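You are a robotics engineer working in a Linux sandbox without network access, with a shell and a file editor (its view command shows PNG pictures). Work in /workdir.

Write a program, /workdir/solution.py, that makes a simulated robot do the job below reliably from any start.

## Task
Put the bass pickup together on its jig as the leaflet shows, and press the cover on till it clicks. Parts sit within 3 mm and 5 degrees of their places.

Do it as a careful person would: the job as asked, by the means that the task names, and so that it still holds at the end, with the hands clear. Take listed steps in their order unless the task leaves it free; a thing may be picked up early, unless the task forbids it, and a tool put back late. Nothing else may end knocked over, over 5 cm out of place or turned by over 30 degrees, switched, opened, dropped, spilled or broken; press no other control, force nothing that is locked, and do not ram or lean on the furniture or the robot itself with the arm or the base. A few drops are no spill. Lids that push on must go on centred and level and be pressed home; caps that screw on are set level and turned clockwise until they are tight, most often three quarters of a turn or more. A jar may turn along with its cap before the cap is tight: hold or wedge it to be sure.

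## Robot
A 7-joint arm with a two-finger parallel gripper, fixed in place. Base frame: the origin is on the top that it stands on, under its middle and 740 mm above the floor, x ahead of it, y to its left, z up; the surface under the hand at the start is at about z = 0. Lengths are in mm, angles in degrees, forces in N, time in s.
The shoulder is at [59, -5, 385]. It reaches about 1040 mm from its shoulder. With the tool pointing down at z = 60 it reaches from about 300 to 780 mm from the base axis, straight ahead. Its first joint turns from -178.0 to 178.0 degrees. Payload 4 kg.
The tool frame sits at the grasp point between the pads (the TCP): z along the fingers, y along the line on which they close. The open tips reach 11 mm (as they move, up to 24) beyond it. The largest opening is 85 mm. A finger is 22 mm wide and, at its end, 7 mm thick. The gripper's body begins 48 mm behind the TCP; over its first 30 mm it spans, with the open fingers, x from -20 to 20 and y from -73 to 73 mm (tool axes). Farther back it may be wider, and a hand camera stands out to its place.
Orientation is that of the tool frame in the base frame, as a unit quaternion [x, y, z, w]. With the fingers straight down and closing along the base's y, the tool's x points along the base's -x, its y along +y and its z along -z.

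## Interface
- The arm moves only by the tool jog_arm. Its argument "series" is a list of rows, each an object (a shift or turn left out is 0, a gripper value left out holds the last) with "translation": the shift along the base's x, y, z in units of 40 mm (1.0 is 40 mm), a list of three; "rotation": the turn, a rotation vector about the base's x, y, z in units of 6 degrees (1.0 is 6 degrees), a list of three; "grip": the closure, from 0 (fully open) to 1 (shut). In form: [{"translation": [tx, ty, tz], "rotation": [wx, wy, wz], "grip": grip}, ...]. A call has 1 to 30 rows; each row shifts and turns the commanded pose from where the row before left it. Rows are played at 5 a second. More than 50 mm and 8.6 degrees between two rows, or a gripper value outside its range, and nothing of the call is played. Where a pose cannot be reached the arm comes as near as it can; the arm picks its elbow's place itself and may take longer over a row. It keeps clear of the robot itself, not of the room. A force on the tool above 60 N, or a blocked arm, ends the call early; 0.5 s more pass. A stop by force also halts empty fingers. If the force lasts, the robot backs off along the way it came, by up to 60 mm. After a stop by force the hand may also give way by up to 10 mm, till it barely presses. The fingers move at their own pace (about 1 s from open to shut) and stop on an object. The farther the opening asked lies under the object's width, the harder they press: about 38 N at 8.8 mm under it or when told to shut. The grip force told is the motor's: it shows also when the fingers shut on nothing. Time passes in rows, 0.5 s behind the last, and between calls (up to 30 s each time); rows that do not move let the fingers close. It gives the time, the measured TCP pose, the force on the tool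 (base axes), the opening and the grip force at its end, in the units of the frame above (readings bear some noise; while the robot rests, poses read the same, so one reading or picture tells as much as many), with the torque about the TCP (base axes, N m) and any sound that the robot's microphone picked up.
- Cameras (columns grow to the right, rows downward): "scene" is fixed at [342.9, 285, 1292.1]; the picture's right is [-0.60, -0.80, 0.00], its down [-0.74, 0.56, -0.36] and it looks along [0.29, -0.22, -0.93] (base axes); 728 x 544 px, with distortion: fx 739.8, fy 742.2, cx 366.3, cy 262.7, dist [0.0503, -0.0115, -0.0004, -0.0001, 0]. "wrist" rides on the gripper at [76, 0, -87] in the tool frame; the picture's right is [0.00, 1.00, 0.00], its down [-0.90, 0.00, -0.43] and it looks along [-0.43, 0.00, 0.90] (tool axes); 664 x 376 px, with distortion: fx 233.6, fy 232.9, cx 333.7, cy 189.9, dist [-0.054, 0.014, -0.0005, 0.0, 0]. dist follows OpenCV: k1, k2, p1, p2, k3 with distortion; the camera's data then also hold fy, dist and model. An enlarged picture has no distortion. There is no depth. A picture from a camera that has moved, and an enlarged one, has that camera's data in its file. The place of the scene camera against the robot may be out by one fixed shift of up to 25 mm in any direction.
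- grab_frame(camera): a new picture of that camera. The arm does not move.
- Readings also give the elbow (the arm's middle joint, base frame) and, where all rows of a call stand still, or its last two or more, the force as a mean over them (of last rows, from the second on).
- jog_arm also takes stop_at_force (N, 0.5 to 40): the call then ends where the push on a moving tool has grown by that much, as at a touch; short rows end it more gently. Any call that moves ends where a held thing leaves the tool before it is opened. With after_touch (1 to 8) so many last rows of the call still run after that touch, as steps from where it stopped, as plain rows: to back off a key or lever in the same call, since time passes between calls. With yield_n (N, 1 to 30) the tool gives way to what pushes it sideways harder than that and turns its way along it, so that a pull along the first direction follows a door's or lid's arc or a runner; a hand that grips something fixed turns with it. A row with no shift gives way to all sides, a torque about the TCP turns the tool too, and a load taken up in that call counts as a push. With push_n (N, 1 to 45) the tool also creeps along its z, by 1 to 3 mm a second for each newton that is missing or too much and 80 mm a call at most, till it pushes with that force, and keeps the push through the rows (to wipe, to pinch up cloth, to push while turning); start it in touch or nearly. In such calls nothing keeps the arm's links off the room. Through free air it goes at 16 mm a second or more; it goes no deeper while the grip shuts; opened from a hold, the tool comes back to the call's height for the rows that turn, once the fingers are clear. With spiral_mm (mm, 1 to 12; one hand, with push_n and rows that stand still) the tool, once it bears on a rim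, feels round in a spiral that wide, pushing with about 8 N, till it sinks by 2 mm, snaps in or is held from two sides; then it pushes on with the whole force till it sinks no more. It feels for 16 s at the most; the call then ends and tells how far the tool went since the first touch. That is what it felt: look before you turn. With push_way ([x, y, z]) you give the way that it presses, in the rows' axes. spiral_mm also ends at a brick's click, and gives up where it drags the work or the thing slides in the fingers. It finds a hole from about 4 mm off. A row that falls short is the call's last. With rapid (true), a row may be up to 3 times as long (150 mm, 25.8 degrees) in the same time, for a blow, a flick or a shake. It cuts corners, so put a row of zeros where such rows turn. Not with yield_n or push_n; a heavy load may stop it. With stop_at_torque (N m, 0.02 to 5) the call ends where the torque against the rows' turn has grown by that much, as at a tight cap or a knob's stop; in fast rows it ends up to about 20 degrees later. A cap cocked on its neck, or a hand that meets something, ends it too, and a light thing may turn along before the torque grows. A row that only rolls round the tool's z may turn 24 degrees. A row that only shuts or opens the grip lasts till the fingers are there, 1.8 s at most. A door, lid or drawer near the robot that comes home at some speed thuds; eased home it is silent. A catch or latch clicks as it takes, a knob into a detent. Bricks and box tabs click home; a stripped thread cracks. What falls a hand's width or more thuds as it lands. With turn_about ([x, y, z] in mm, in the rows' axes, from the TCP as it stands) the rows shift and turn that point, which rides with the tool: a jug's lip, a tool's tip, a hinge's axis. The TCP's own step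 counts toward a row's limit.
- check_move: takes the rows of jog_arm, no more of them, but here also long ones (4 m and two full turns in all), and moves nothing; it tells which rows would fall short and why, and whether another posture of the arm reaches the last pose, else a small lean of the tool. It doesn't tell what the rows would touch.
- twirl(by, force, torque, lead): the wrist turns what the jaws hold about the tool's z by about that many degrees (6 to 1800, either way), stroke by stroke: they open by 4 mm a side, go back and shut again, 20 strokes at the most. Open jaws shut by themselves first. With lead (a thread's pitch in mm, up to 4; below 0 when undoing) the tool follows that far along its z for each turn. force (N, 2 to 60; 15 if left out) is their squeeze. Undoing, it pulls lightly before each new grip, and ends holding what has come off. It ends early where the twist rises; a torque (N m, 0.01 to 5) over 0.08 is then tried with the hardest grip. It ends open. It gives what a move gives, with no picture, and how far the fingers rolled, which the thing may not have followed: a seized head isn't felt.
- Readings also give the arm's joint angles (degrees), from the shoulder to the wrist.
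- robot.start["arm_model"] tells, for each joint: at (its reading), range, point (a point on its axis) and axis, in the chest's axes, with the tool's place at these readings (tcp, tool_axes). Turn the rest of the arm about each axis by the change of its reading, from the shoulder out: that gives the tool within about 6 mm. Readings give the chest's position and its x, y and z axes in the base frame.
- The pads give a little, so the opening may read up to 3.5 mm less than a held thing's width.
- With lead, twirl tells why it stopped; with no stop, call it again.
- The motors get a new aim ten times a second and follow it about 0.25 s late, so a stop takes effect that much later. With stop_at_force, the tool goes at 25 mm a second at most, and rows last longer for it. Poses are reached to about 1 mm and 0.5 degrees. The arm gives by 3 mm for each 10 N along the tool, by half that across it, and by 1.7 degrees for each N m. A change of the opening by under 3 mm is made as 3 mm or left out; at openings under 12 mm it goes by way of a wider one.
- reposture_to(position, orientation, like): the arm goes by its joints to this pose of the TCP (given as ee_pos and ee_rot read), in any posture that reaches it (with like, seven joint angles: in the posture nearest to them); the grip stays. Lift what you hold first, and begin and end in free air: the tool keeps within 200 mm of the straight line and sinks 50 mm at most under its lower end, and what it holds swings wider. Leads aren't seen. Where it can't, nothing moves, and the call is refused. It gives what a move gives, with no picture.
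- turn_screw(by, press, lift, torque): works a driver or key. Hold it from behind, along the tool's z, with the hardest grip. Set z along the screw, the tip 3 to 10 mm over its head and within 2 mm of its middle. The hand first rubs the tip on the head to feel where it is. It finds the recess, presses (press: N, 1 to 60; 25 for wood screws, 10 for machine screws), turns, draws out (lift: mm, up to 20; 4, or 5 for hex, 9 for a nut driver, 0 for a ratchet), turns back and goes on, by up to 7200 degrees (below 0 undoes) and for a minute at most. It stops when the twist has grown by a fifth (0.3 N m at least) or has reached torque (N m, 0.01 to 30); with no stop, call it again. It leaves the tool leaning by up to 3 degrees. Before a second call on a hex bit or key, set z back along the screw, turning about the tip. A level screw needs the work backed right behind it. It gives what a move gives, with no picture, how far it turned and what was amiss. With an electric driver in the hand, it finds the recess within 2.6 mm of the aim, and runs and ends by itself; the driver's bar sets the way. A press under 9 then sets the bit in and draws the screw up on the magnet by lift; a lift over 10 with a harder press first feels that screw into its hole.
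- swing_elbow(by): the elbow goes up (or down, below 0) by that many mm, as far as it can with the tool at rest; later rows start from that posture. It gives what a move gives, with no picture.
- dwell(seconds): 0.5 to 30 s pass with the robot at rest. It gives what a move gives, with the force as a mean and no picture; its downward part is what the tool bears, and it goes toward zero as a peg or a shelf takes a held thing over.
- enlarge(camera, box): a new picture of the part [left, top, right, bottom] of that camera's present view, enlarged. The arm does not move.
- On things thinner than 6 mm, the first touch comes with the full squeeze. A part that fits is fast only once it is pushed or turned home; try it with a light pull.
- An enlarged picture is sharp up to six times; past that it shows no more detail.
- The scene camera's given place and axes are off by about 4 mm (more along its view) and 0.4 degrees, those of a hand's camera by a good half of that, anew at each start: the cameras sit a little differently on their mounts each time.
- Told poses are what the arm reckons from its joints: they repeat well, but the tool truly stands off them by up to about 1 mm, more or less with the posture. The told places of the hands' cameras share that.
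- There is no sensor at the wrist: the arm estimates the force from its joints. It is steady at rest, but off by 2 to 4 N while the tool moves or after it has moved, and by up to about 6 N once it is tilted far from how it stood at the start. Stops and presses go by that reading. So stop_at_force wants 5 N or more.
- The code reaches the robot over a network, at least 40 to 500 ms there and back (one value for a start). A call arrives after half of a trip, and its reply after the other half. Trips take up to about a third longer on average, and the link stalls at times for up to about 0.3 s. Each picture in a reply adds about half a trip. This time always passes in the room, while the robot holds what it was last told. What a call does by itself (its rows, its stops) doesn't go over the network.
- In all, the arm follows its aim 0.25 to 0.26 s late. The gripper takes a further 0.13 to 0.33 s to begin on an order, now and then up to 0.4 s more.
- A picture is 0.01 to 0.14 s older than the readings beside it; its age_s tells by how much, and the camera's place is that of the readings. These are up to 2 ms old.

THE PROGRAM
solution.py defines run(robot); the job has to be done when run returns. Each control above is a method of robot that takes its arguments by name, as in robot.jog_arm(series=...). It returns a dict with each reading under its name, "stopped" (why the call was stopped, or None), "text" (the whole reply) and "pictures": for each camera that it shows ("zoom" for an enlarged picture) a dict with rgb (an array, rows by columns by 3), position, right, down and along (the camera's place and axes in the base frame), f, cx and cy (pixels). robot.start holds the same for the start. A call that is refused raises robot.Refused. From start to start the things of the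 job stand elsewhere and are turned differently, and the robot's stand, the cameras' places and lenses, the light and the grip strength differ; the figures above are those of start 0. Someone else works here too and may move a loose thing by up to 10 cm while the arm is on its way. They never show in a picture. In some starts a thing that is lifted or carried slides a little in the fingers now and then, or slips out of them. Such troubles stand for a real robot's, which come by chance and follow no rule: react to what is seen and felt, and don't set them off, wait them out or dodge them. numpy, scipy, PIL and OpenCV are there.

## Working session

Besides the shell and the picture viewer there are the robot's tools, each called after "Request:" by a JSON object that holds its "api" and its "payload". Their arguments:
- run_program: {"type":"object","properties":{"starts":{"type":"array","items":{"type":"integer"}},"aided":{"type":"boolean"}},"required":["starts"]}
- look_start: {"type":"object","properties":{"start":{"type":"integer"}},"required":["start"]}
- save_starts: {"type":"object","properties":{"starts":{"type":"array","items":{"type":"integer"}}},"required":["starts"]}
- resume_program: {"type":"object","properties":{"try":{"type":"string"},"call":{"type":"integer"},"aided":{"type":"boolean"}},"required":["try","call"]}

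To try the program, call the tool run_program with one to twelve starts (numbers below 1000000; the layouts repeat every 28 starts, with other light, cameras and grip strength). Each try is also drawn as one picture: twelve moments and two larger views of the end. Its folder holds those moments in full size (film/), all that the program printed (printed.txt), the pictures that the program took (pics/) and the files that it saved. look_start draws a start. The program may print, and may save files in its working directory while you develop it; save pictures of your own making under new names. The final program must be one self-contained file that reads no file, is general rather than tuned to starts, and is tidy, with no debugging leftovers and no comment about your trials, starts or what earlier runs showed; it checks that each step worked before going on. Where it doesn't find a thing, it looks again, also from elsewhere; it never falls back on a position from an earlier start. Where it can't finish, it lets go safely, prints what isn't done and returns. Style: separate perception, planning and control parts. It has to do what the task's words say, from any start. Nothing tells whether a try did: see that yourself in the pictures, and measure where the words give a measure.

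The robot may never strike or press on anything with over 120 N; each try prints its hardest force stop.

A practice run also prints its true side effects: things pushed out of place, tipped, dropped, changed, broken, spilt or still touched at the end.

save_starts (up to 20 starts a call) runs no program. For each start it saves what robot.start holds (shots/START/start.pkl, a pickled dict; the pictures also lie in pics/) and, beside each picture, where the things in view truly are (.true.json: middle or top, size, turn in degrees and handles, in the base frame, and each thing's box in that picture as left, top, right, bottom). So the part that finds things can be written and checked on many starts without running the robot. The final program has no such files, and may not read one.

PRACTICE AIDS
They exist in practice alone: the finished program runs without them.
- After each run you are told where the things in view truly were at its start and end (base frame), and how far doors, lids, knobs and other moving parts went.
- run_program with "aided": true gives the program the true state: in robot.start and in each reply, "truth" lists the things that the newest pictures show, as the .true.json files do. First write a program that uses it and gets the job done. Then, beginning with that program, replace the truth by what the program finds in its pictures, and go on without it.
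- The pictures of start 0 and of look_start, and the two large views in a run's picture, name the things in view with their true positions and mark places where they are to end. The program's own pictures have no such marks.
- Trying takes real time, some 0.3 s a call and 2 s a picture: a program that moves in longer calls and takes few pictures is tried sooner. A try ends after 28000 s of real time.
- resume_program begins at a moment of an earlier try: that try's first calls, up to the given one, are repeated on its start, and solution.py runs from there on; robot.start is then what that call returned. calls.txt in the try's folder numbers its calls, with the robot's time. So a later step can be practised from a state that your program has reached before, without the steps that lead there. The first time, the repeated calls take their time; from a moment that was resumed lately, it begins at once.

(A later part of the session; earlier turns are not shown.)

```bash
cd /workdir; ls; ls dev dev/src runs; wc -l dev/src/*.py; cat dev/src/00_head.py dev/src/10_geometry.py dev/src/20_models.py
```

```text
dev
pics
runs
shots
solution.py
start0
v
dev:
__pycache__
build.py
col.py
fing.py
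geo.pkl
geo.py
jigcal.py
lib0.py
mont.py
padfit.py
rect.py
rp.py
show.py
sol.py
sol_wrap.py
src
t_det.py
wrap.py

dev/src:
00_head.py
10_geometry.py
20_models.py
30_vision.py
35_detect.py
40_eyes.py
50_planning.py
60_control.py
70_bench.py
80_job.py

runs:
002_start5
003_start5
004_start5
005_start0
005_start1
005_start11
005_start13
005_start3
005_start4
005_start6
005_start7
005_start8
005_start9
006_start13
006_start4
007_start0
007_start10
007_start11
007_start2
007_start3
007_start7
008_start5
009_start5
010_start0
010_start1
010_start6
   12 dev/src/00_head.py
   91 dev/src/10_geometry.py
  277 dev/src/20_models.py
  218 dev/src/30_vision.py
  196 dev/src/35_detect.py
   61 dev/src/40_eyes.py
  205 dev/src/50_planning.py
  109 dev/src/60_control.py
  133 dev/src/70_bench.py
  148 dev/src/80_job.py
 1450 total
"""Puts a bass pickup together on its jig: plate, two bars, coil, four pole pieces, cover.

The file has these parts: geometry, models of the parts and the hand, perception (finds and
measures things in pictures), planning (grasps and paths), control (moves the arm) and the job.
"""

import itertools
from dataclasses import dataclass

import cv2
import numpy as np
from scipy.spatial.transform import Rotation


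# ======================================================================================
# Geometry: poses are 4 x 4 matrices, lengths are mm, angles are degrees
# ======================================================================================

EX, EY, EZ = np.eye(3)


def turn(vector):
    """Rotation matrix of a rotation vector."""
    return cv2.Rodrigues(np.radians(np.asarray(vector, float)))[0]


def turn_vector(matrix):
    return Rotation.from_matrix(matrix).as_rotvec(degrees=True)


def pose(position=(0, 0, 0), rotation=None):
    result = np.eye(4)
    result[:3, 3] = position
    if rotation is not None:
        result[:3, :3] = rotation
    return result


def flat_pose(x, y, z=0.0, yaw=0.0):
    return pose((x, y, z), turn((0, 0, yaw)))


def spin(vector):
    return pose(rotation=turn(vector))


def shifted(frame, offset):
    """The pose moved along the base axes."""
    return pose(offset) @ frame


def inverse(frame):
    return pose(-frame[:3, :3].T @ frame[:3, 3], frame[:3, :3].T)


def apply(frame, points):
    return np.asarray(points, float) @ frame[:3, :3].T + frame[:3, 3]


def unit(vectors):
    return vectors / np.maximum(np.linalg.norm(vectors, axis=-1, keepdims=True), 1e-9)


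def dot(a, b):
    return np.einsum("...i,...i->...", a, b)


def wrap(angle, period=360.0):
    return (angle + period / 2) % period - period / 2


def heading(vector):
    return float(np.degrees(np.arctan2(vector[1], vector[0])))


def yaw_of(frame):
    return heading(frame[:3, 0])


def tilt_of(frame):
    return float(np.degrees(np.arccos(np.clip(frame[2, 2], -1, 1))))


def distance(a, b):
    return float(np.linalg.norm(a[:3, 3] - b[:3, 3]))


def angle_between(a, b):
    return float(np.linalg.norm(turn_vector(a[:3, :3] @ b[:3, :3].T)))


def levelled(frame, z=None):
    x, y, height = frame[:3, 3]
    return flat_pose(x, y, height if z is None else z, yaw_of(frame))


def box(x, y, z):
    """A box from its three spans; a single number stands for a span around zero."""
    return np.array([(-s, s) if np.isscalar(s) else sorted(s) for s in (x, y, z)], float).T


def corners(block):
    return np.array(list(itertools.product(*block.T)))


# ======================================================================================
# Models: a part's origin is the middle of its underside and its x runs along its length
# ======================================================================================

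JIG_TOP = 20.0
PIN_TOP = 8.0
PLATE_THICKNESS = 2.0
KEEPER_TOP, KEEPER_WIDTH = 6.0, 12.6
POST_TOP = 17.0
POCKET_OFFSET = 11.9
BAR_WIDTH, BAR_HEIGHT = 10.0, 8.0
COIL_WIDTH, COIL_HEIGHT = 32.0, 13.6
POLE_RADIUS, POLE_LENGTH = 4.0, 26.0
POLE_PLACES = (-28.5, -9.5, 9.5, 28.5)
COVER_WIDTH, COVER_HEIGHT = 43.0, 24.5
REST_TOP, RAIL_TOP = 8.0, 14.0
LEAFLET_SLOPE = 63.0


class Shape:
    """The edges of a thing, to look for in pictures, and the boxes that it fills.

    An edge point has a tangent, the normals of the two faces that meet there and the radius
    by which it is rounded. It shows where it is the outline, and a crease shows from all sides.
    """

    def __init__(self, name, size):
        self.name, self.size = name, np.array(size, float)
        self.blocks = []
        self.point, self.tangent, self.face_a, self.face_b = np.zeros((4, 0, 3))
        self.radius, self.crease, self.owner = np.zeros((3, 0))

    def add_block(self, x, y, z):
        self.blocks.append(box(x, y, z))

    def add_edge(self, points, tangent, face_a, face_b, radius=0.0, crease=False):
        """Adds points of an edge of the block that was added last."""
        values = dict(point=points - radius * (face_a + face_b), tangent=tangent, face_a=face_a,
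                      face_b=face_b, radius=radius, crease=crease, owner=len(self.blocks) - 1)
        for name, value in values.items():
            old = getattr(self, name)
            new = np.broadcast_to(value, (len(points),) + old.shape[1:])
            setattr(self, name, np.concatenate([old, new]))

    def add_rim(self, outline, z, face=1, radius=0.0, crease=False):
        points, normals = outline
        self.add_edge(points + z * EZ, np.cross(EZ, normals), face * EZ, normals, radius, crease)

    def add_slab(self, length, width, height, corner=0.0, radius=0.0, spacing=3.0):
        self.add_block(length / 2, width / 2, (0, height))
        outline = rectangle(length / 2, width / 2, corner, spacing)
        self.add_rim(outline, height, 1, radius)
        self.add_rim(outline, 0.0, -1, radius)

    def contour(self, eye):
        """The edge points as they are seen from a place, and which of them show."""
        sight = eye - self.point
        sees_a, sees_b = dot(self.face_a, sight) > 0, dot(self.face_b, sight) > 0
        outward = unit(np.cross(self.tangent, sight))
        outward *= np.sign(dot(outward, self.face_a + self.face_b))[:, None]
        points = self.point + self.radius[:, None] * outward
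        shows = (sees_a != sees_b) | (sees_a & sees_b & (self.crease > 0))
        for index, block in enumerate(self.blocks):
            shows &= (self.owner == index) | ~crosses(block, points, eye)
        return points, shows


def crosses(block, points, eye):
    """Whether the lines from the points to the eye pass through the block."""
    way = eye - points
    span = (block[:, None] - points) / np.where(np.abs(way) < 1e-9, 1e-9, way)
    enter, leave = span.min(0).max(1), span.max(0).min(1)
    return np.maximum(enter, 0.002) < np.minimum(leave, 1.0)


def rectangle(half_x, half_y, corner, spacing):
    """Points and outward normals round a rectangle with rounded corners."""
    points, normals = [], []
    for side in range(4):
        out, along = (half_x, half_y) if side % 2 == 0 else (half_y, half_x)
        reach = along - max(corner, 1.2)
        steps = np.linspace(-reach, reach, max(6, int(2 * reach / spacing)))
        arc = np.radians(np.linspace(0, 90, int(corner / 2) + 2)[1:-1])
        fan = np.c_[np.cos(arc), np.sin(arc), 0 * arc]
        quarter = turn((0, 0, 90 * side)).T
        points += [(out * EX + np.outer(steps, EY)) @ quarter,
                   (fan * corner + (out - corner, along - corner, 0)) @ quarter]
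        normals += [np.tile(EX, (len(steps), 1)) @ quarter, fan @ quarter]
    return np.vstack(points), np.vstack(normals)


def circle(x, radius, count, hole=True):
    arc = np.arange(count) * 2 * np.pi / count
    fan = np.c_[np.cos(arc), np.sin(arc), 0 * arc]
    return fan * radius + x * EX, -fan if hole else fan


def part_of(outline, keep):
    points, normals = outline
    chosen = keep(points)
    return points[chosen], normals[chosen]


def jig_shape():
    shape = Shape("jig", (170, 80, JIG_TOP))
    shape.add_slab(170.3, 80.4, JIG_TOP, corner=1.9, radius=2.1, spacing=4.0)
    shape.add_block(107, 12.1, (0, 3.4))
    tabs = part_of(rectangle(107, 12.1, 0, 3.0), lambda p: np.abs(p[:, 0]) > 88)
    shape.add_rim(tabs, 3.4, crease=True)
    for end in (-1, 1):
        shape.add_block((end * 90, end * 101), 5.5, (0, 8))
        shape.add_block((end * 54, end * 58), 2, (JIG_TOP, JIG_TOP + PIN_TOP))
    return shape


def plate_shape():
    shape = Shape("base plate", (126, 38, KEEPER_TOP))
    shape.add_block(63, 19, (0, PLATE_THICKNESS))
    ends = part_of(rectangle(63.1, 19, 5.3, 2.5), lambda p: np.abs(p[:, 0]) > 38)
    shape.add_rim(ends, PLATE_THICKNESS, crease=True)
    for end in (-1, 1):
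        shape.add_rim(circle(end * 56, 2.2, 12), PLATE_THICKNESS, crease=True)
    shape.add_block(36, KEEPER_WIDTH / 2, (PLATE_THICKNESS, KEEPER_TOP))
    shape.add_rim(rectangle(36.05, KEEPER_WIDTH / 2, 0, 3.0), KEEPER_TOP, crease=True)
    for side in (-1, 1):
        shape.add_block(36, (side * 17.5, side * 19), (PLATE_THICKNESS, 5))
        rail = np.outer(np.linspace(-33, 33, 16), EX) + (0, side * 19, 5)
        shape.add_edge(rail, EX, EZ, side * EY, crease=True)
        shape.add_block((side * 39, side * 42), 1.5, (PLATE_THICKNESS, POST_TOP))
    return shape


def bar_shape():
    shape = Shape("ferrite bar", (56, BAR_WIDTH, BAR_HEIGHT))
    shape.add_slab(56, BAR_WIDTH - 0.1, BAR_HEIGHT, radius=0.4, spacing=2.0)
    for end, side in itertools.product((-1, 1), repeat=2):
        upright = np.outer(np.linspace(1.5, 6.5, 4), EZ) + (end * 28, side * 4.95, 0)
        shape.add_edge(upright, EZ, end * EX, side * EY, 0.4)
    for end, face in itertools.product((-1, 1), repeat=2):
        across = np.outer(np.linspace(-3.8, 3.8, 8), EY) + (end * 28, 0, (1 + face) * BAR_HEIGHT / 2)
        shape.add_edge(across, EY, end * EX, face * EZ, 0.4, crease=True)
    return shape


def coil_shape():
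    shape = Shape("coil", (91, COIL_WIDTH, COIL_HEIGHT))
    shape.add_slab(91.3, COIL_WIDTH - 0.1, COIL_HEIGHT, corner=8.9)
    for x in POLE_PLACES:
        shape.add_rim(circle(x, 4.12, 14), COIL_HEIGHT - 0.4, crease=True)
    for end in (-1, 1):
        shape.add_rim(circle(end * 40.6, 1.75, 8), COIL_HEIGHT - 0.4, crease=True)
    return shape


def pole_shape():
    shape = Shape("pole piece", (8, 8, POLE_LENGTH))
    shape.add_block(POLE_RADIUS, POLE_RADIUS, (0, POLE_LENGTH))
    shape.add_rim(circle(0, 3.2, 24, hole=False), POLE_LENGTH, crease=True)
    shape.add_rim(circle(0, POLE_RADIUS, 24, hole=False), 0.9, -1)
    for quarter in range(4):
        face_a, face_b, _ = turn((0, 0, 90 * quarter + 37)).T
        line = np.outer(np.linspace(3, 23, 12), EZ) + POLE_RADIUS * (face_a + face_b)
        shape.add_edge(line, EZ, face_a, face_b, POLE_RADIUS)
    return shape


def cover_shape():
    shape = Shape("cover", (97, COVER_WIDTH, COVER_HEIGHT))
    shape.add_slab(97.1, COVER_WIDTH + 0.2, COVER_HEIGHT, corner=4.3, radius=1.3)
    for x in POLE_PLACES:
        shape.add_rim(circle(x, 4.5, 14), COVER_HEIGHT)
        shape.add_rim(circle(x, 4.5, 14), COVER_HEIGHT - 2.1, -1)
    return shape


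def rest_shape():
    shape = Shape("parts rest", (140, 150, REST_TOP))
    shape.add_slab(140.3, 150.5, REST_TOP - 0.3, radius=0.8, spacing=6.0)
    for side in (-1, 1):
        shape.add_block((side * 12, side * 18), (-65, -5), (REST_TOP, RAIL_TOP))
        shape.add_block((side * 24, side * 32), (22, 58), (REST_TOP, 16))
    return shape


def drilled_block_shape():
    shape = Shape("drilled block", (120, 40, 14))
    shape.add_slab(121, 40.5, 13.3, radius=0.8, spacing=4.0)
    for x in (-42, -14, 14, 42):
        shape.add_rim(circle(x, 4.3, 10), 13.3, crease=True)
    return shape


def leaflet_shape():
    """The printed sheet: x along its lower edge, y up the sheet, z out of it."""
    shape = Shape("leaflet", (420, 297, 0))
    shape.add_block(210, (0, 297), (-170, 0))
    points, normals = rectangle(210, 148.5, 0, 8.0)
    sides = part_of((points + 148.5 * EY, normals), lambda p: p[:, 1] < 150)
    shape.add_rim(sides, 0.0, crease=True)
    return shape


JIG, PLATE, BAR, COIL = jig_shape(), plate_shape(), bar_shape(), coil_shape()
POLE, COVER, REST = pole_shape(), cover_shape(), rest_shape()
BLOCK, LEAFLET = drilled_block_shape(), leaflet_shape()


@dataclass(eq=False)
class Thing:
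    shape: Shape
    pose: np.ndarray
    match: float = 0.0

    @property
    def middle(self):
        return apply(self.pose, self.shape.size[2] / 2 * EZ)

    @property
    def solids(self):
        return [(self.pose, block) for block in self.shape.blocks]

    def bounds(self, margin=0.0):
        length, width, height = self.shape.size
        return apply(self.pose, corners(box(length / 2 + margin, width / 2 + margin, (0, height))))


def solids_of(things):
    return [solid for thing in things for solid in thing.solids]


FULL_OPENING = 85.2
PAD_HALF_WIDTH, PAD_THICKNESS, PAD_LENGTH = 11.0, 6.6, 37.6


def tip_reach(gap):
    """How far the fingertips stand beyond the TCP; the fingers swing on a link."""
    return float(np.sqrt(57.5 ** 2 - (gap / 2 - 5.5) ** 2) - 33.0)


def pad_blocks(gap):
    tip = tip_reach(gap)
    return [box(PAD_HALF_WIDTH, (side * gap / 2, side * (gap / 2 + PAD_THICKNESS)),
                (tip - PAD_LENGTH, tip)) for side in (-1, 1)]


def pads_shape(gap):
    """The edges of the open pads that the hand's camera sees: rubber on a light grey body."""
    shape, tip, near = Shape("pads", (0, 0, 0)), tip_reach(gap), PAD_HALF_WIDTH
    lengthwise = np.outer(np.linspace(tip - 34, tip - 7, 16), EZ)
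    for side in (-1, 1):
        rubber, body = side * (gap / 2 + 0.05) * EY, side * (gap / 2 + 1.57) * EY
        across = body + np.outer(np.linspace(0.8, 4.2, 8), side * EY)
        shape.add_edge(lengthwise + body + near * EX, EZ, EX, -EZ, crease=True)
        shape.add_edge(lengthwise + body + (near, side * 5.07, 0), EZ, EX, -EZ, crease=True)
        shape.add_edge(lengthwise + rubber - near * EX, EZ, EX, -EZ, crease=True)
        shape.add_edge(np.outer(np.linspace(-5, 5, 10), EX) + rubber + tip * EZ, EX, EX, -EZ, crease=True)
        shape.add_edge(across + (near, 0, tip), EY, EX, EZ, radius=5.0)
        shape.add_edge(across + (near, 0, tip - PAD_LENGTH), EY, EX, -EZ, crease=True)
    return shape


def finger_blocks(gap):
    """The pads, their backs, the links and the palm, in the tool frame."""
    tip, inner = tip_reach(gap), gap / 2
    blocks = pad_blocks(gap) + [box(20, 73, (-85, tip - 62))]
    for side in (-1, 1):
        blocks.append(box(9, (side * (inner + 6), side * (inner + 13)), (tip - 40, tip - 9)))
        blocks.append(box(19, (side * inner, side * (inner + 40)), (tip - 62, tip - 37)))
    return blocks


def hand_blocks(gap):
    """The fingers, the gripper's body, the camera and the wrist, in the tool frame."""
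    return finger_blocks(gap) + [box(42, 66, (-150, -75)), box((30, 104), 28, (-130, -64)),
                                 box(50, 50, (-360, -150)), box(92, 50, (-235, -145))]
```

```bash
cd /workdir; cat dev/src/30_vision.py dev/src/35_detect.py
```

```text
# ======================================================================================
# Perception: pictures
# ======================================================================================

# Colours against the green mat: log(red / green), log(blue / green), their spreads, and the
# range of log(green).
COLOURS = {
    "mat": (0.00, 0.00, 0.06, 0.06, (-1.0, 0.45)),
    "walnut": (0.52, -0.13, 0.08, 0.10, (-0.7, 0.15)),
    "beech": (0.43, -0.19, 0.07, 0.08, (0.1, 0.75)),
    "brass": (0.48, -0.72, 0.14, 0.24, (-0.6, 1.1)),
    "black": (0.24, 0.15, 0.09, 0.10, (-1.6, -0.05)),
    "cream": (0.30, -0.03, 0.06, 0.06, (0.35, 1.1)),
    "paper": (0.25, 0.08, 0.07, 0.08, (0.45, 1.5)),
}


class View:
    """A picture without distortion, with the camera's place and what blocks its sight."""

    def __init__(self, picture):
        self.focal = float(picture["f"])
        self.centre = np.array([picture["cx"], picture["cy"]], float)
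        axes = np.array([picture["right"], picture["down"], picture["along"]], float).T
        self.pose = pose(picture["position"], Rotation.from_matrix(axes).as_matrix())
        self.hiders = []
        self.rgb = self._undistorted(picture).astype(np.float32)
        self.size = np.array(self.rgb.shape[1::-1])
        self.smooth = cv2.GaussianBlur(self.rgb, (0, 0), 0.6 if "dist" in picture else 1.0)

    def _undistorted(self, picture):
        rgb = np.ascontiguousarray(picture["rgb"])
        if picture.get("dist") is None:
            return rgb
        (cx, cy), f = self.centre, self.focal
        lens = np.array([[f, 0, cx], [0, picture.get("fy", f), cy], [0, 0, 1]])
        ideal = np.array([[f, 0, cx], [0, f, cy], [0, 0, 1]])
        maps = cv2.initUndistortRectifyMap(lens, np.array(picture["dist"], float), None, ideal,
                                           rgb.shape[1::-1], cv2.CV_32FC1)
        return cv2.remap(rgb, *maps, cv2.INTER_CUBIC, borderMode=cv2.BORDER_REPLICATE)

    @property
    def eye(self):
        return self.pose[:3, 3]

    def local(self, points):
        return apply(inverse(self.pose), points)

    def pixels(self, local):
        return local[..., :2] / np.maximum(local[..., 2:], 1.0) * self.focal + self.centre

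    def contains(self, pixels, border=3):
        return np.all((pixels > border) & (pixels < self.size - 1 - border), axis=-1)

    def shows(self, points, hiders=()):
        """Which of the points lie in the picture with nothing in front of them."""
        local = self.local(points)
        free = self.contains(self.pixels(local)) & (local[:, 2] > 20)
        for frame, block in self.hiders + list(hiders):
            back = inverse(frame)
            free &= ~crosses(block, apply(back, points), apply(back, self.eye))
        return free

    def free_mask(self):
        mask = np.ones(self.rgb.shape[:2], np.uint8)
        for frame, block in self.hiders:
            outline = self.pixels(self.local(apply(frame, corners(block))))
            cv2.fillConvexPoly(mask, cv2.convexHull(np.clip(outline, -4e3, 4e3).astype(np.int32)), 0)
        return cv2.erode(mask, np.ones((5, 5), np.uint8), borderValue=0).astype(np.float32)

    def relative_colours(self):
        """The picture divided by the mat's colour, which takes out exposure and colour cast."""
        rgb = self.rgb + 4.0
        soft = cv2.blur(rgb, (5, 5))[::3, ::3].reshape(-1, 3)
        redness = soft[:, 0] / soft[:, 1]
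        lit = soft[:, 1] > 30
        greenest = np.percentile(redness[lit], 3) if lit.any() else 1.0
        mat = lit & (redness < greenest + 0.08) & (soft[:, 2] < soft[:, 1])
        return rgb / (np.median(soft[mat], axis=0) if mat.any() else np.median(soft, axis=0))


def sample(image, pixels):
    flat = pixels.reshape(len(pixels), -1, 2).astype(np.float32)
    values = cv2.remap(image, flat, None, cv2.INTER_LINEAR, borderMode=cv2.BORDER_REPLICATE)
    return values.reshape(pixels.shape[:-1] + image.shape[2:])


def likeness(colours, name):
    """From 0 to 1: how much colours that are relative to the mat look like a material."""
    red, blue, red_spread, blue_spread, (dark, light) = COLOURS[name]
    r, g, b = np.moveaxis(np.log(np.maximum(colours, 1e-3)), -1, 0)
    off = ((r - g - red) / red_spread) ** 2 + ((b - g - blue) / blue_spread) ** 2
    off += ((g - np.clip(g, dark, light)) / 0.08) ** 2
    return (1 / (1 + (off / 2.5) ** 3)).astype(np.float32)


# ======================================================================================
# Perception: fitting models to the edges in pictures
# ======================================================================================

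@dataclass
class Edges:
    """Model points and, for each, the plane through the eye in which its edge was found."""

    view: View
    points: np.ndarray
    normals: np.ndarray
    found: np.ndarray
    grain: float

    def misfit(self, motion=np.eye(4)):
        return dot(self.normals, apply(motion, self.points) - self.view.eye)


def find_edges(view, things, reach, hiders=()):
    """Looks across each visible model edge, up to `reach` mm, for the nearest clear step."""
    points, tangents = [], []
    for thing in things:
        outline, shows = thing.shape.contour(apply(inverse(thing.pose), view.eye))
        outline = apply(thing.pose, outline)
        others = solids_of(other for other in things if other is not thing)
        shows &= view.shows(outline, list(hiders) + others)
        points.append(outline[shows])
        tangents.append(thing.shape.tangent[shows] @ thing.pose[:3, :3].T)
    points, tangents = np.vstack(points), np.vstack(tangents)
    if len(points) < 6:
        return None
    local = view.local(points)
    grain = float(np.median(local[:, 2])) / view.focal
    pixels = view.pixels(local)
    along = unit(view.pixels(view.local(points + 0.1 * tangents)) - pixels)
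    across = along[:, ::-1] * (1, -1)
    span = int(np.clip(reach / grain, 2, 60))
    offsets = np.arange(-span - 2, span + 3)
    stagger = np.array([-1, 0, 1]) * np.clip(0.4 / grain, 0.7, 3.0)
    grid = (pixels[:, None, None] + along[:, None, None] * stagger[:, None, None]
            + across[:, None, None] * offsets[:, None])
    profile = sample(view.smooth, grid).mean(1)
    step = np.linalg.norm(profile[:, 2:] - profile[:, :-2], axis=2)
    step /= profile.mean((1, 2))[:, None] + 25.0
    before, here, after = step[:, :-2], step[:, 1:-1], step[:, 2:]
    peaks = here * (here >= before) * (here >= after)
    best = np.arange(len(points)), (peaks * np.exp(-(offsets[2:-2] / span) ** 2)).argmax(1)
    bend = np.minimum(before[best] - 2 * here[best] + after[best], -1e-6)
    shift = offsets[2:-2][best[1]] + np.clip(0.5 * (before[best] - after[best]) / bend, -0.5, 0.5)
    seen = pixels + across * shift[:, None]
    rays = np.c_[(seen - view.centre) / view.focal, np.ones(len(seen))]
    normals = unit(np.cross(rays, np.c_[along, 0 * shift])) @ view.pose[:3, :3].T
    return Edges(view, points, normals, (peaks[best] > 0.045) & view.contains(seen), grain)


def edge_weights(edges, misfit, reach):
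    scale = max(0.25 * reach, 0.6 * edges.grain)
    return edges.found / (1 + (misfit / scale) ** 2) ** 2 / (0.2 + edges.grain) ** 2


def match_of(all_edges):
    """The share of the visible model edges that lie on edges in the pictures."""
    hits = sum(np.sum(e.found & (np.abs(e.misfit()) < 0.22 + 0.55 * e.grain)) / e.grain ** 2
               for e in all_edges)
    count = sum(len(e.points) / e.grain ** 2 for e in all_edges)
    return float(hits / count) if count else 0.0


def narrowing(reach):
    """Search widths from the given one down to a fine one."""
    return np.geomspace(max(reach, 0.9), 0.7, 3 + int(reach > 1.6) + 2 * int(reach > 3.5))


def fit_motion(things, views, spread, reach, axes=np.eye(3), hiders=(), pivot=None):
    """The one rigid motion that lays the things on their edges, and how well they then match.

    `spread` tells how far the shifts along `axes` and the turns about them may be trusted to go.
    """
    pivot = things[0].middle if pivot is None else pivot
    stiffness = np.diag(np.asarray(spread, float) ** -2)
    change, motion = np.zeros(6), np.eye(4)

    def moved_edges(width):
        moved = [Thing(thing.shape, motion @ thing.pose) for thing in things]
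        return [e for e in (find_edges(view, moved, width, hiders) for view in views) if e]

    for width in narrowing(reach):
        all_edges = moved_edges(width)
        centre = apply(motion, pivot)
        rows = [(e, e.misfit(), np.c_[e.normals @ axes,
                                      np.radians(np.cross(e.points - centre, e.normals) @ axes)])
                for e in all_edges]
        step = np.zeros(6)
        for softness in (3.0, 2.0, 1.0, 1.0):
            matrix, vector = stiffness.copy(), stiffness @ change
            for edges, misfit, slope in rows:
                weights = edge_weights(edges, misfit + slope @ step, width * softness)
                matrix += slope.T @ (slope * weights[:, None])
                vector += slope.T @ (weights * misfit)
            step = -np.linalg.solve(matrix, vector)
        change += step
        motion = pose(pivot + axes @ change[:3], turn(axes @ change[3:])) @ pose(-pivot)
    return motion, match_of(moved_edges(0.7))


def fit(thing, views, spread, reach, axes=np.eye(3), hiders=()):
    motion, match = fit_motion([thing], views, spread, reach, axes, hiders)
    return Thing(thing.shape, motion @ thing.pose, match)


def best_fit(guesses, views, spread, reach, enough, axes=np.eye(3), hiders=()):
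    """Fits one guess after the other until one matches well enough; gives the best."""
    best = None
    for guess in guesses:
        result = fit(guess, views, spread, reach, axes, hiders)
        if best is None or result.match > best.match + 0.02:
            best = result
        if best.match >= enough:
            break
    return best


# ======================================================================================
# Perception: finding things on the table
# ======================================================================================

LYING_FLAT = (8, 8, 0.7, 0.1, 0.1, 8)
LYING_ANYHOW = (8, 8, 8, 8, 8, 8)
MATERIALS = {JIG: "walnut", REST: "beech", BLOCK: "beech", PLATE: "brass", BAR: "black",
             COIL: "black", COVER: "cream"}
GOOD_MATCH = 0.55


class TopView:
    """Pictures joined into one view from straight above, sharp at a chosen height."""

    def __init__(self, views, centre, half_size, cell=2.0):
        self.centre, self.cell = np.asarray(centre, float)[:2], cell
        self.count = 2 * int(half_size / cell) + 1
        self.layers = [(view, np.dstack([view.relative_colours(), view.free_mask()]))
                       for view in views]

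    def place(self, cells):
        return (np.asarray(cells) - self.count // 2) * self.cell + self.centre

    def colours_at(self, points):
        """The colours at a grid of points, from the steepest views; zero where none sees."""
        total = np.zeros(points.shape[:-1] + (4,), np.float32)
        for view, layer in self.layers:
            local = view.local(points)
            values = sample(layer, np.clip(view.pixels(local), -2, view.size + 1))
            steepness = (view.eye[2] - points[..., 2]) / np.linalg.norm(local, axis=-1)
            weight = values[..., 3] * (local[..., 2] > 20) * steepness ** 12
            weight *= (view.focal / view.eye[2]) ** 2
            values[..., 3] = 1.0
            total += values * weight[..., None]
        return total[..., :3] / np.maximum(total[..., 3:], 1e-12)

    def colours(self, height):
        flat = self.place(np.dstack(np.meshgrid(*[np.arange(self.count)] * 2)))
        return self.colours_at(np.dstack([flat, np.full(flat.shape[:2], height)]))

    def share(self, points, *materials):
        colours = self.colours_at(np.asarray(points, float)[None])[0]
        seen = colours.any(axis=1)
        found = sum(likeness(colours[seen], name) for name in materials)
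        return float(np.minimum(found, 1).mean()) if seen.any() else 0.0

    def search(self, terms, yaws, count, apart):
        """The best places (score, x, y, yaw) of a pattern of weighted rectangles.

        A term is a map, a weight for its sum over a rectangle, and that rectangle's x and y span.
        """
        size = int(self.count * 1.42) | 1
        best, best_yaw = np.full((2, self.count, self.count), -9.0, np.float32)
        for yaw in yaws:
            warp = cv2.getRotationMatrix2D((self.count // 2,) * 2, yaw, 1.0)
            warp[:, 2] += (size - self.count) // 2
            turned, score = {}, np.zeros((size, size), np.float32)
            for layer, weight, x_span, y_span in terms:
                if id(layer) not in turned:
                    turned[id(layer)] = cv2.warpAffine(layer, warp, (size, size))
                low, high = np.array([x_span, y_span]).T / self.cell
                kernel = tuple(int(k) | 1 for k in high - low)
                means = cv2.blur(turned[id(layer)], kernel, borderType=cv2.BORDER_CONSTANT)
                score += weight * np.roll(means, -np.round((low + high) / 2).astype(int), (1, 0))
            score = cv2.warpAffine(score, warp, best.shape, flags=cv2.WARP_INVERSE_MAP | 1)
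            best_yaw[score > best] = yaw
            best = np.maximum(best, score)
        places = []
        for _ in range(count):
            _, score, _, cell = cv2.minMaxLoc(best)
            places.append((score, *self.place(cell), float(best_yaw[cell[::-1]])))
            cv2.circle(best, cell, int(apart / self.cell), -9.0, -1)
        return places


def rough_places(top, shape, base_height, count):
    """Places where a patch of the shape's colour and size lies on the table."""
    length, width, height = shape.size
    layer = likeness(top.colours(base_height + height), MATERIALS[shape])
    areas = [(length + 2 * grow) * (width + 2 * grow) for grow in (3, 9)]
    terms = [(layer, weight, (-length / 2 - grow, length / 2 + grow),
              (-width / 2 - grow, width / 2 + grow))
             for weight, grow in ((1.0, -1), (areas[0] / (areas[1] - areas[0]), 3),
                                  (-areas[1] / (areas[1] - areas[0]), 9))]
    around = rectangle(length / 2 + 16, width / 2 + 16, 0, 6.0)[0]
    ground = ("mat", "beech", "walnut", "brass") if shape in (BAR, PLATE) else ("mat",)
    things = [Thing(shape, flat_pose(x, y, base_height, yaw), score)
              for score, x, y, yaw in top.search(terms, range(0, 180, 5), count, width * 0.9)]
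    return [thing for thing in things
            if thing.match > 0.25 and top.share(apply(thing.pose, around), *ground) > 0.25]


def views_of(thing, views, limit=3):
    """The views that show most of the thing, the nearest first."""
    points = thing.bounds()
    useful = [view for view in views if view.shows(points).mean() > 0.4]
    return sorted(useful, key=lambda view: np.linalg.norm(view.eye - thing.middle))[:limit]


def along_sight(thing, view, rise):
    """The thing's pose, higher by `rise` but at the same place in the view."""
    sight = view.eye - thing.middle
    return shifted(thing.pose, sight * rise / sight[2])


def settle(thing, views, reach=6.0):
    """Fits a roughly placed thing: lying flat if that matches, else leaning on something."""
    views = views_of(thing, views)
    if not views:
        return Thing(thing.shape, thing.pose)
    best = fit(thing, views, LYING_FLAT, reach)
    if thing.shape in (PLATE, BAR, COIL, COVER) and best.match < 0.82:
        guesses = [Thing(thing.shape, along_sight(thing, views[0], rise) @ spin((0, pitch, 0)))
                   for rise, pitch in ((3, 0), (9, -8), (9, 8), (14, -12), (14, 12), (14, 0))]
        leaning = best_fit(guesses, views, LYING_ANYHOW, reach, 0.92)
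        if 0.45 < leaning.match < 0.92:
            guesses = [Thing(thing.shape, leaning.pose @ pose((shift, 0, 0), turn((0, pitch, 0))))
                       for shift in (0, -5, 5) for pitch in (0, -5, 5)]
            leaning = best_fit([leaning] + guesses, views, LYING_ANYHOW, reach * 0.7, 0.92)
        if leaning.match > best.match + 0.12 and leaning.bounds()[:, 2].min() > -4:
            best = leaning
    return best


def overlaps(thing, others):
    """Whether the thing's middle lies in the room that another one takes up."""
    for other in others:
        local = apply(inverse(other.pose), thing.middle)
        if np.all(np.abs(local[:2]) < other.shape.size[:2] / 2 + 1) and (
                local[2] < other.shape.size[2] + (1 if thing.shape is not other.shape else 15)):
            return True
    return False


def find_things(top, views, shape, wanted, known=()):
    """Up to `wanted` things of a shape that are not among the known ones, the best first."""
    rough = [thing for base in ((RAIL_TOP, 0.0) if shape is BAR else (0.0,))
             for thing in rough_places(top, shape, base, wanted + 2)]
    parts = [thing for thing in known if thing.shape not in (JIG, REST, BLOCK)]
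    fitted = []
    for thing in rough:
        if not overlaps(thing, parts + [other for other in fitted if other.match > 0.8]):
            fitted.append(settle(thing, views))
    chosen = []
    for thing in sorted(fitted, key=lambda thing: -thing.match):
        if thing.match > GOOD_MATCH and not overlaps(thing, chosen + list(known)):
            chosen.append(thing)
    if shape is REST:
        chosen = [with_rails_placed(top, thing) for thing in chosen]
    return chosen[:wanted]


def with_rails_placed(top, rest):
    """The rest is nearly symmetric; the bars lie on the half that holds the long rails."""
    xs, ys = np.meshgrid(np.arange(-30, 31, 4), np.arange(-62, -8, 3))
    points = np.c_[xs.ravel(), ys.ravel(), np.full(xs.size, RAIL_TOP)]
    turns = [rest.pose, rest.pose @ spin((0, 0, 180))]
    return Thing(REST, min(turns, key=lambda frame: top.share(apply(frame, points), "beech")),
                 rest.match)


def find_leaflet(top, views):
    """The leaflet, by its white lower edge on the mat and then by its outline."""
    colours = top.colours(0.0)
    paper, mat = likeness(colours, "paper"), likeness(colours, "mat")
    terms = [(paper, 1.0, (-205, 205), (1, 15)), (mat, 1.0, (-205, 205), (-15, -3)),
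             (mat, 0.35, (-245, -220), (0, 30)), (mat, 0.35, (220, 245), (0, 30))]
    guesses = [Thing(LEAFLET, flat_pose(x, y, 1.0, yaw) @ spin((LEAFLET_SLOPE, 0, 0)))
               for score, x, y, yaw in top.search(terms, range(0, 360, 3), 4, 60) if score > 1.2]
    fitted = [fit(guess, views, (15, 15, 1, 0.3, 0.3, 4), 12.0) for guess in guesses]
    return [thing for thing in sorted(fitted, key=lambda t: -t.match)[:1] if thing.match > 0.5]


def bright_spots(views, centre, half_size, known):
    """Places where the small bright top of a pole piece may be, the clearest first."""
    top = TopView(views, centre, half_size, cell=1.0)
    colours = top.colours(POLE_LENGTH)
    steel = np.log(np.maximum(colours[..., 0] * colours[..., 2], 0.3)) / 2
    disc = cv2.getStructuringElement(cv2.MORPH_ELLIPSE, (15, 15))
    spots = cv2.GaussianBlur(cv2.morphologyEx(steel, cv2.MORPH_TOPHAT, disc), (0, 0), 2.0)
    strokes = [cv2.line(np.zeros((25, 25), np.uint8), tuple(12 - end), tuple(12 + end), 1)
               for end in np.round(circle(0, 12, 16)[0][:8, :2]).astype(int)]
    spots -= np.max([cv2.morphologyEx(spots, cv2.MORPH_OPEN, line) for line in strokes], axis=0)
    poles = []
    for _ in range(150):
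        _, contrast, _, cell = cv2.minMaxLoc(spots)
        if contrast < 0.15:
            break
        cv2.circle(spots, cell, 9, 0.0, -1)
        pole = Thing(POLE, flat_pose(*top.place(cell)))
        ground = top.share(apply(pole.pose, circle(0, 13, 24)[0]), "mat")
        if ground > 0.2 and clearance(pole.solids, solids_of(known)) > -2:
            poles.append(Thing(POLE, pole.pose, contrast * (0.5 + ground)))
    return sorted(poles, key=lambda pole: -pole.match)
```

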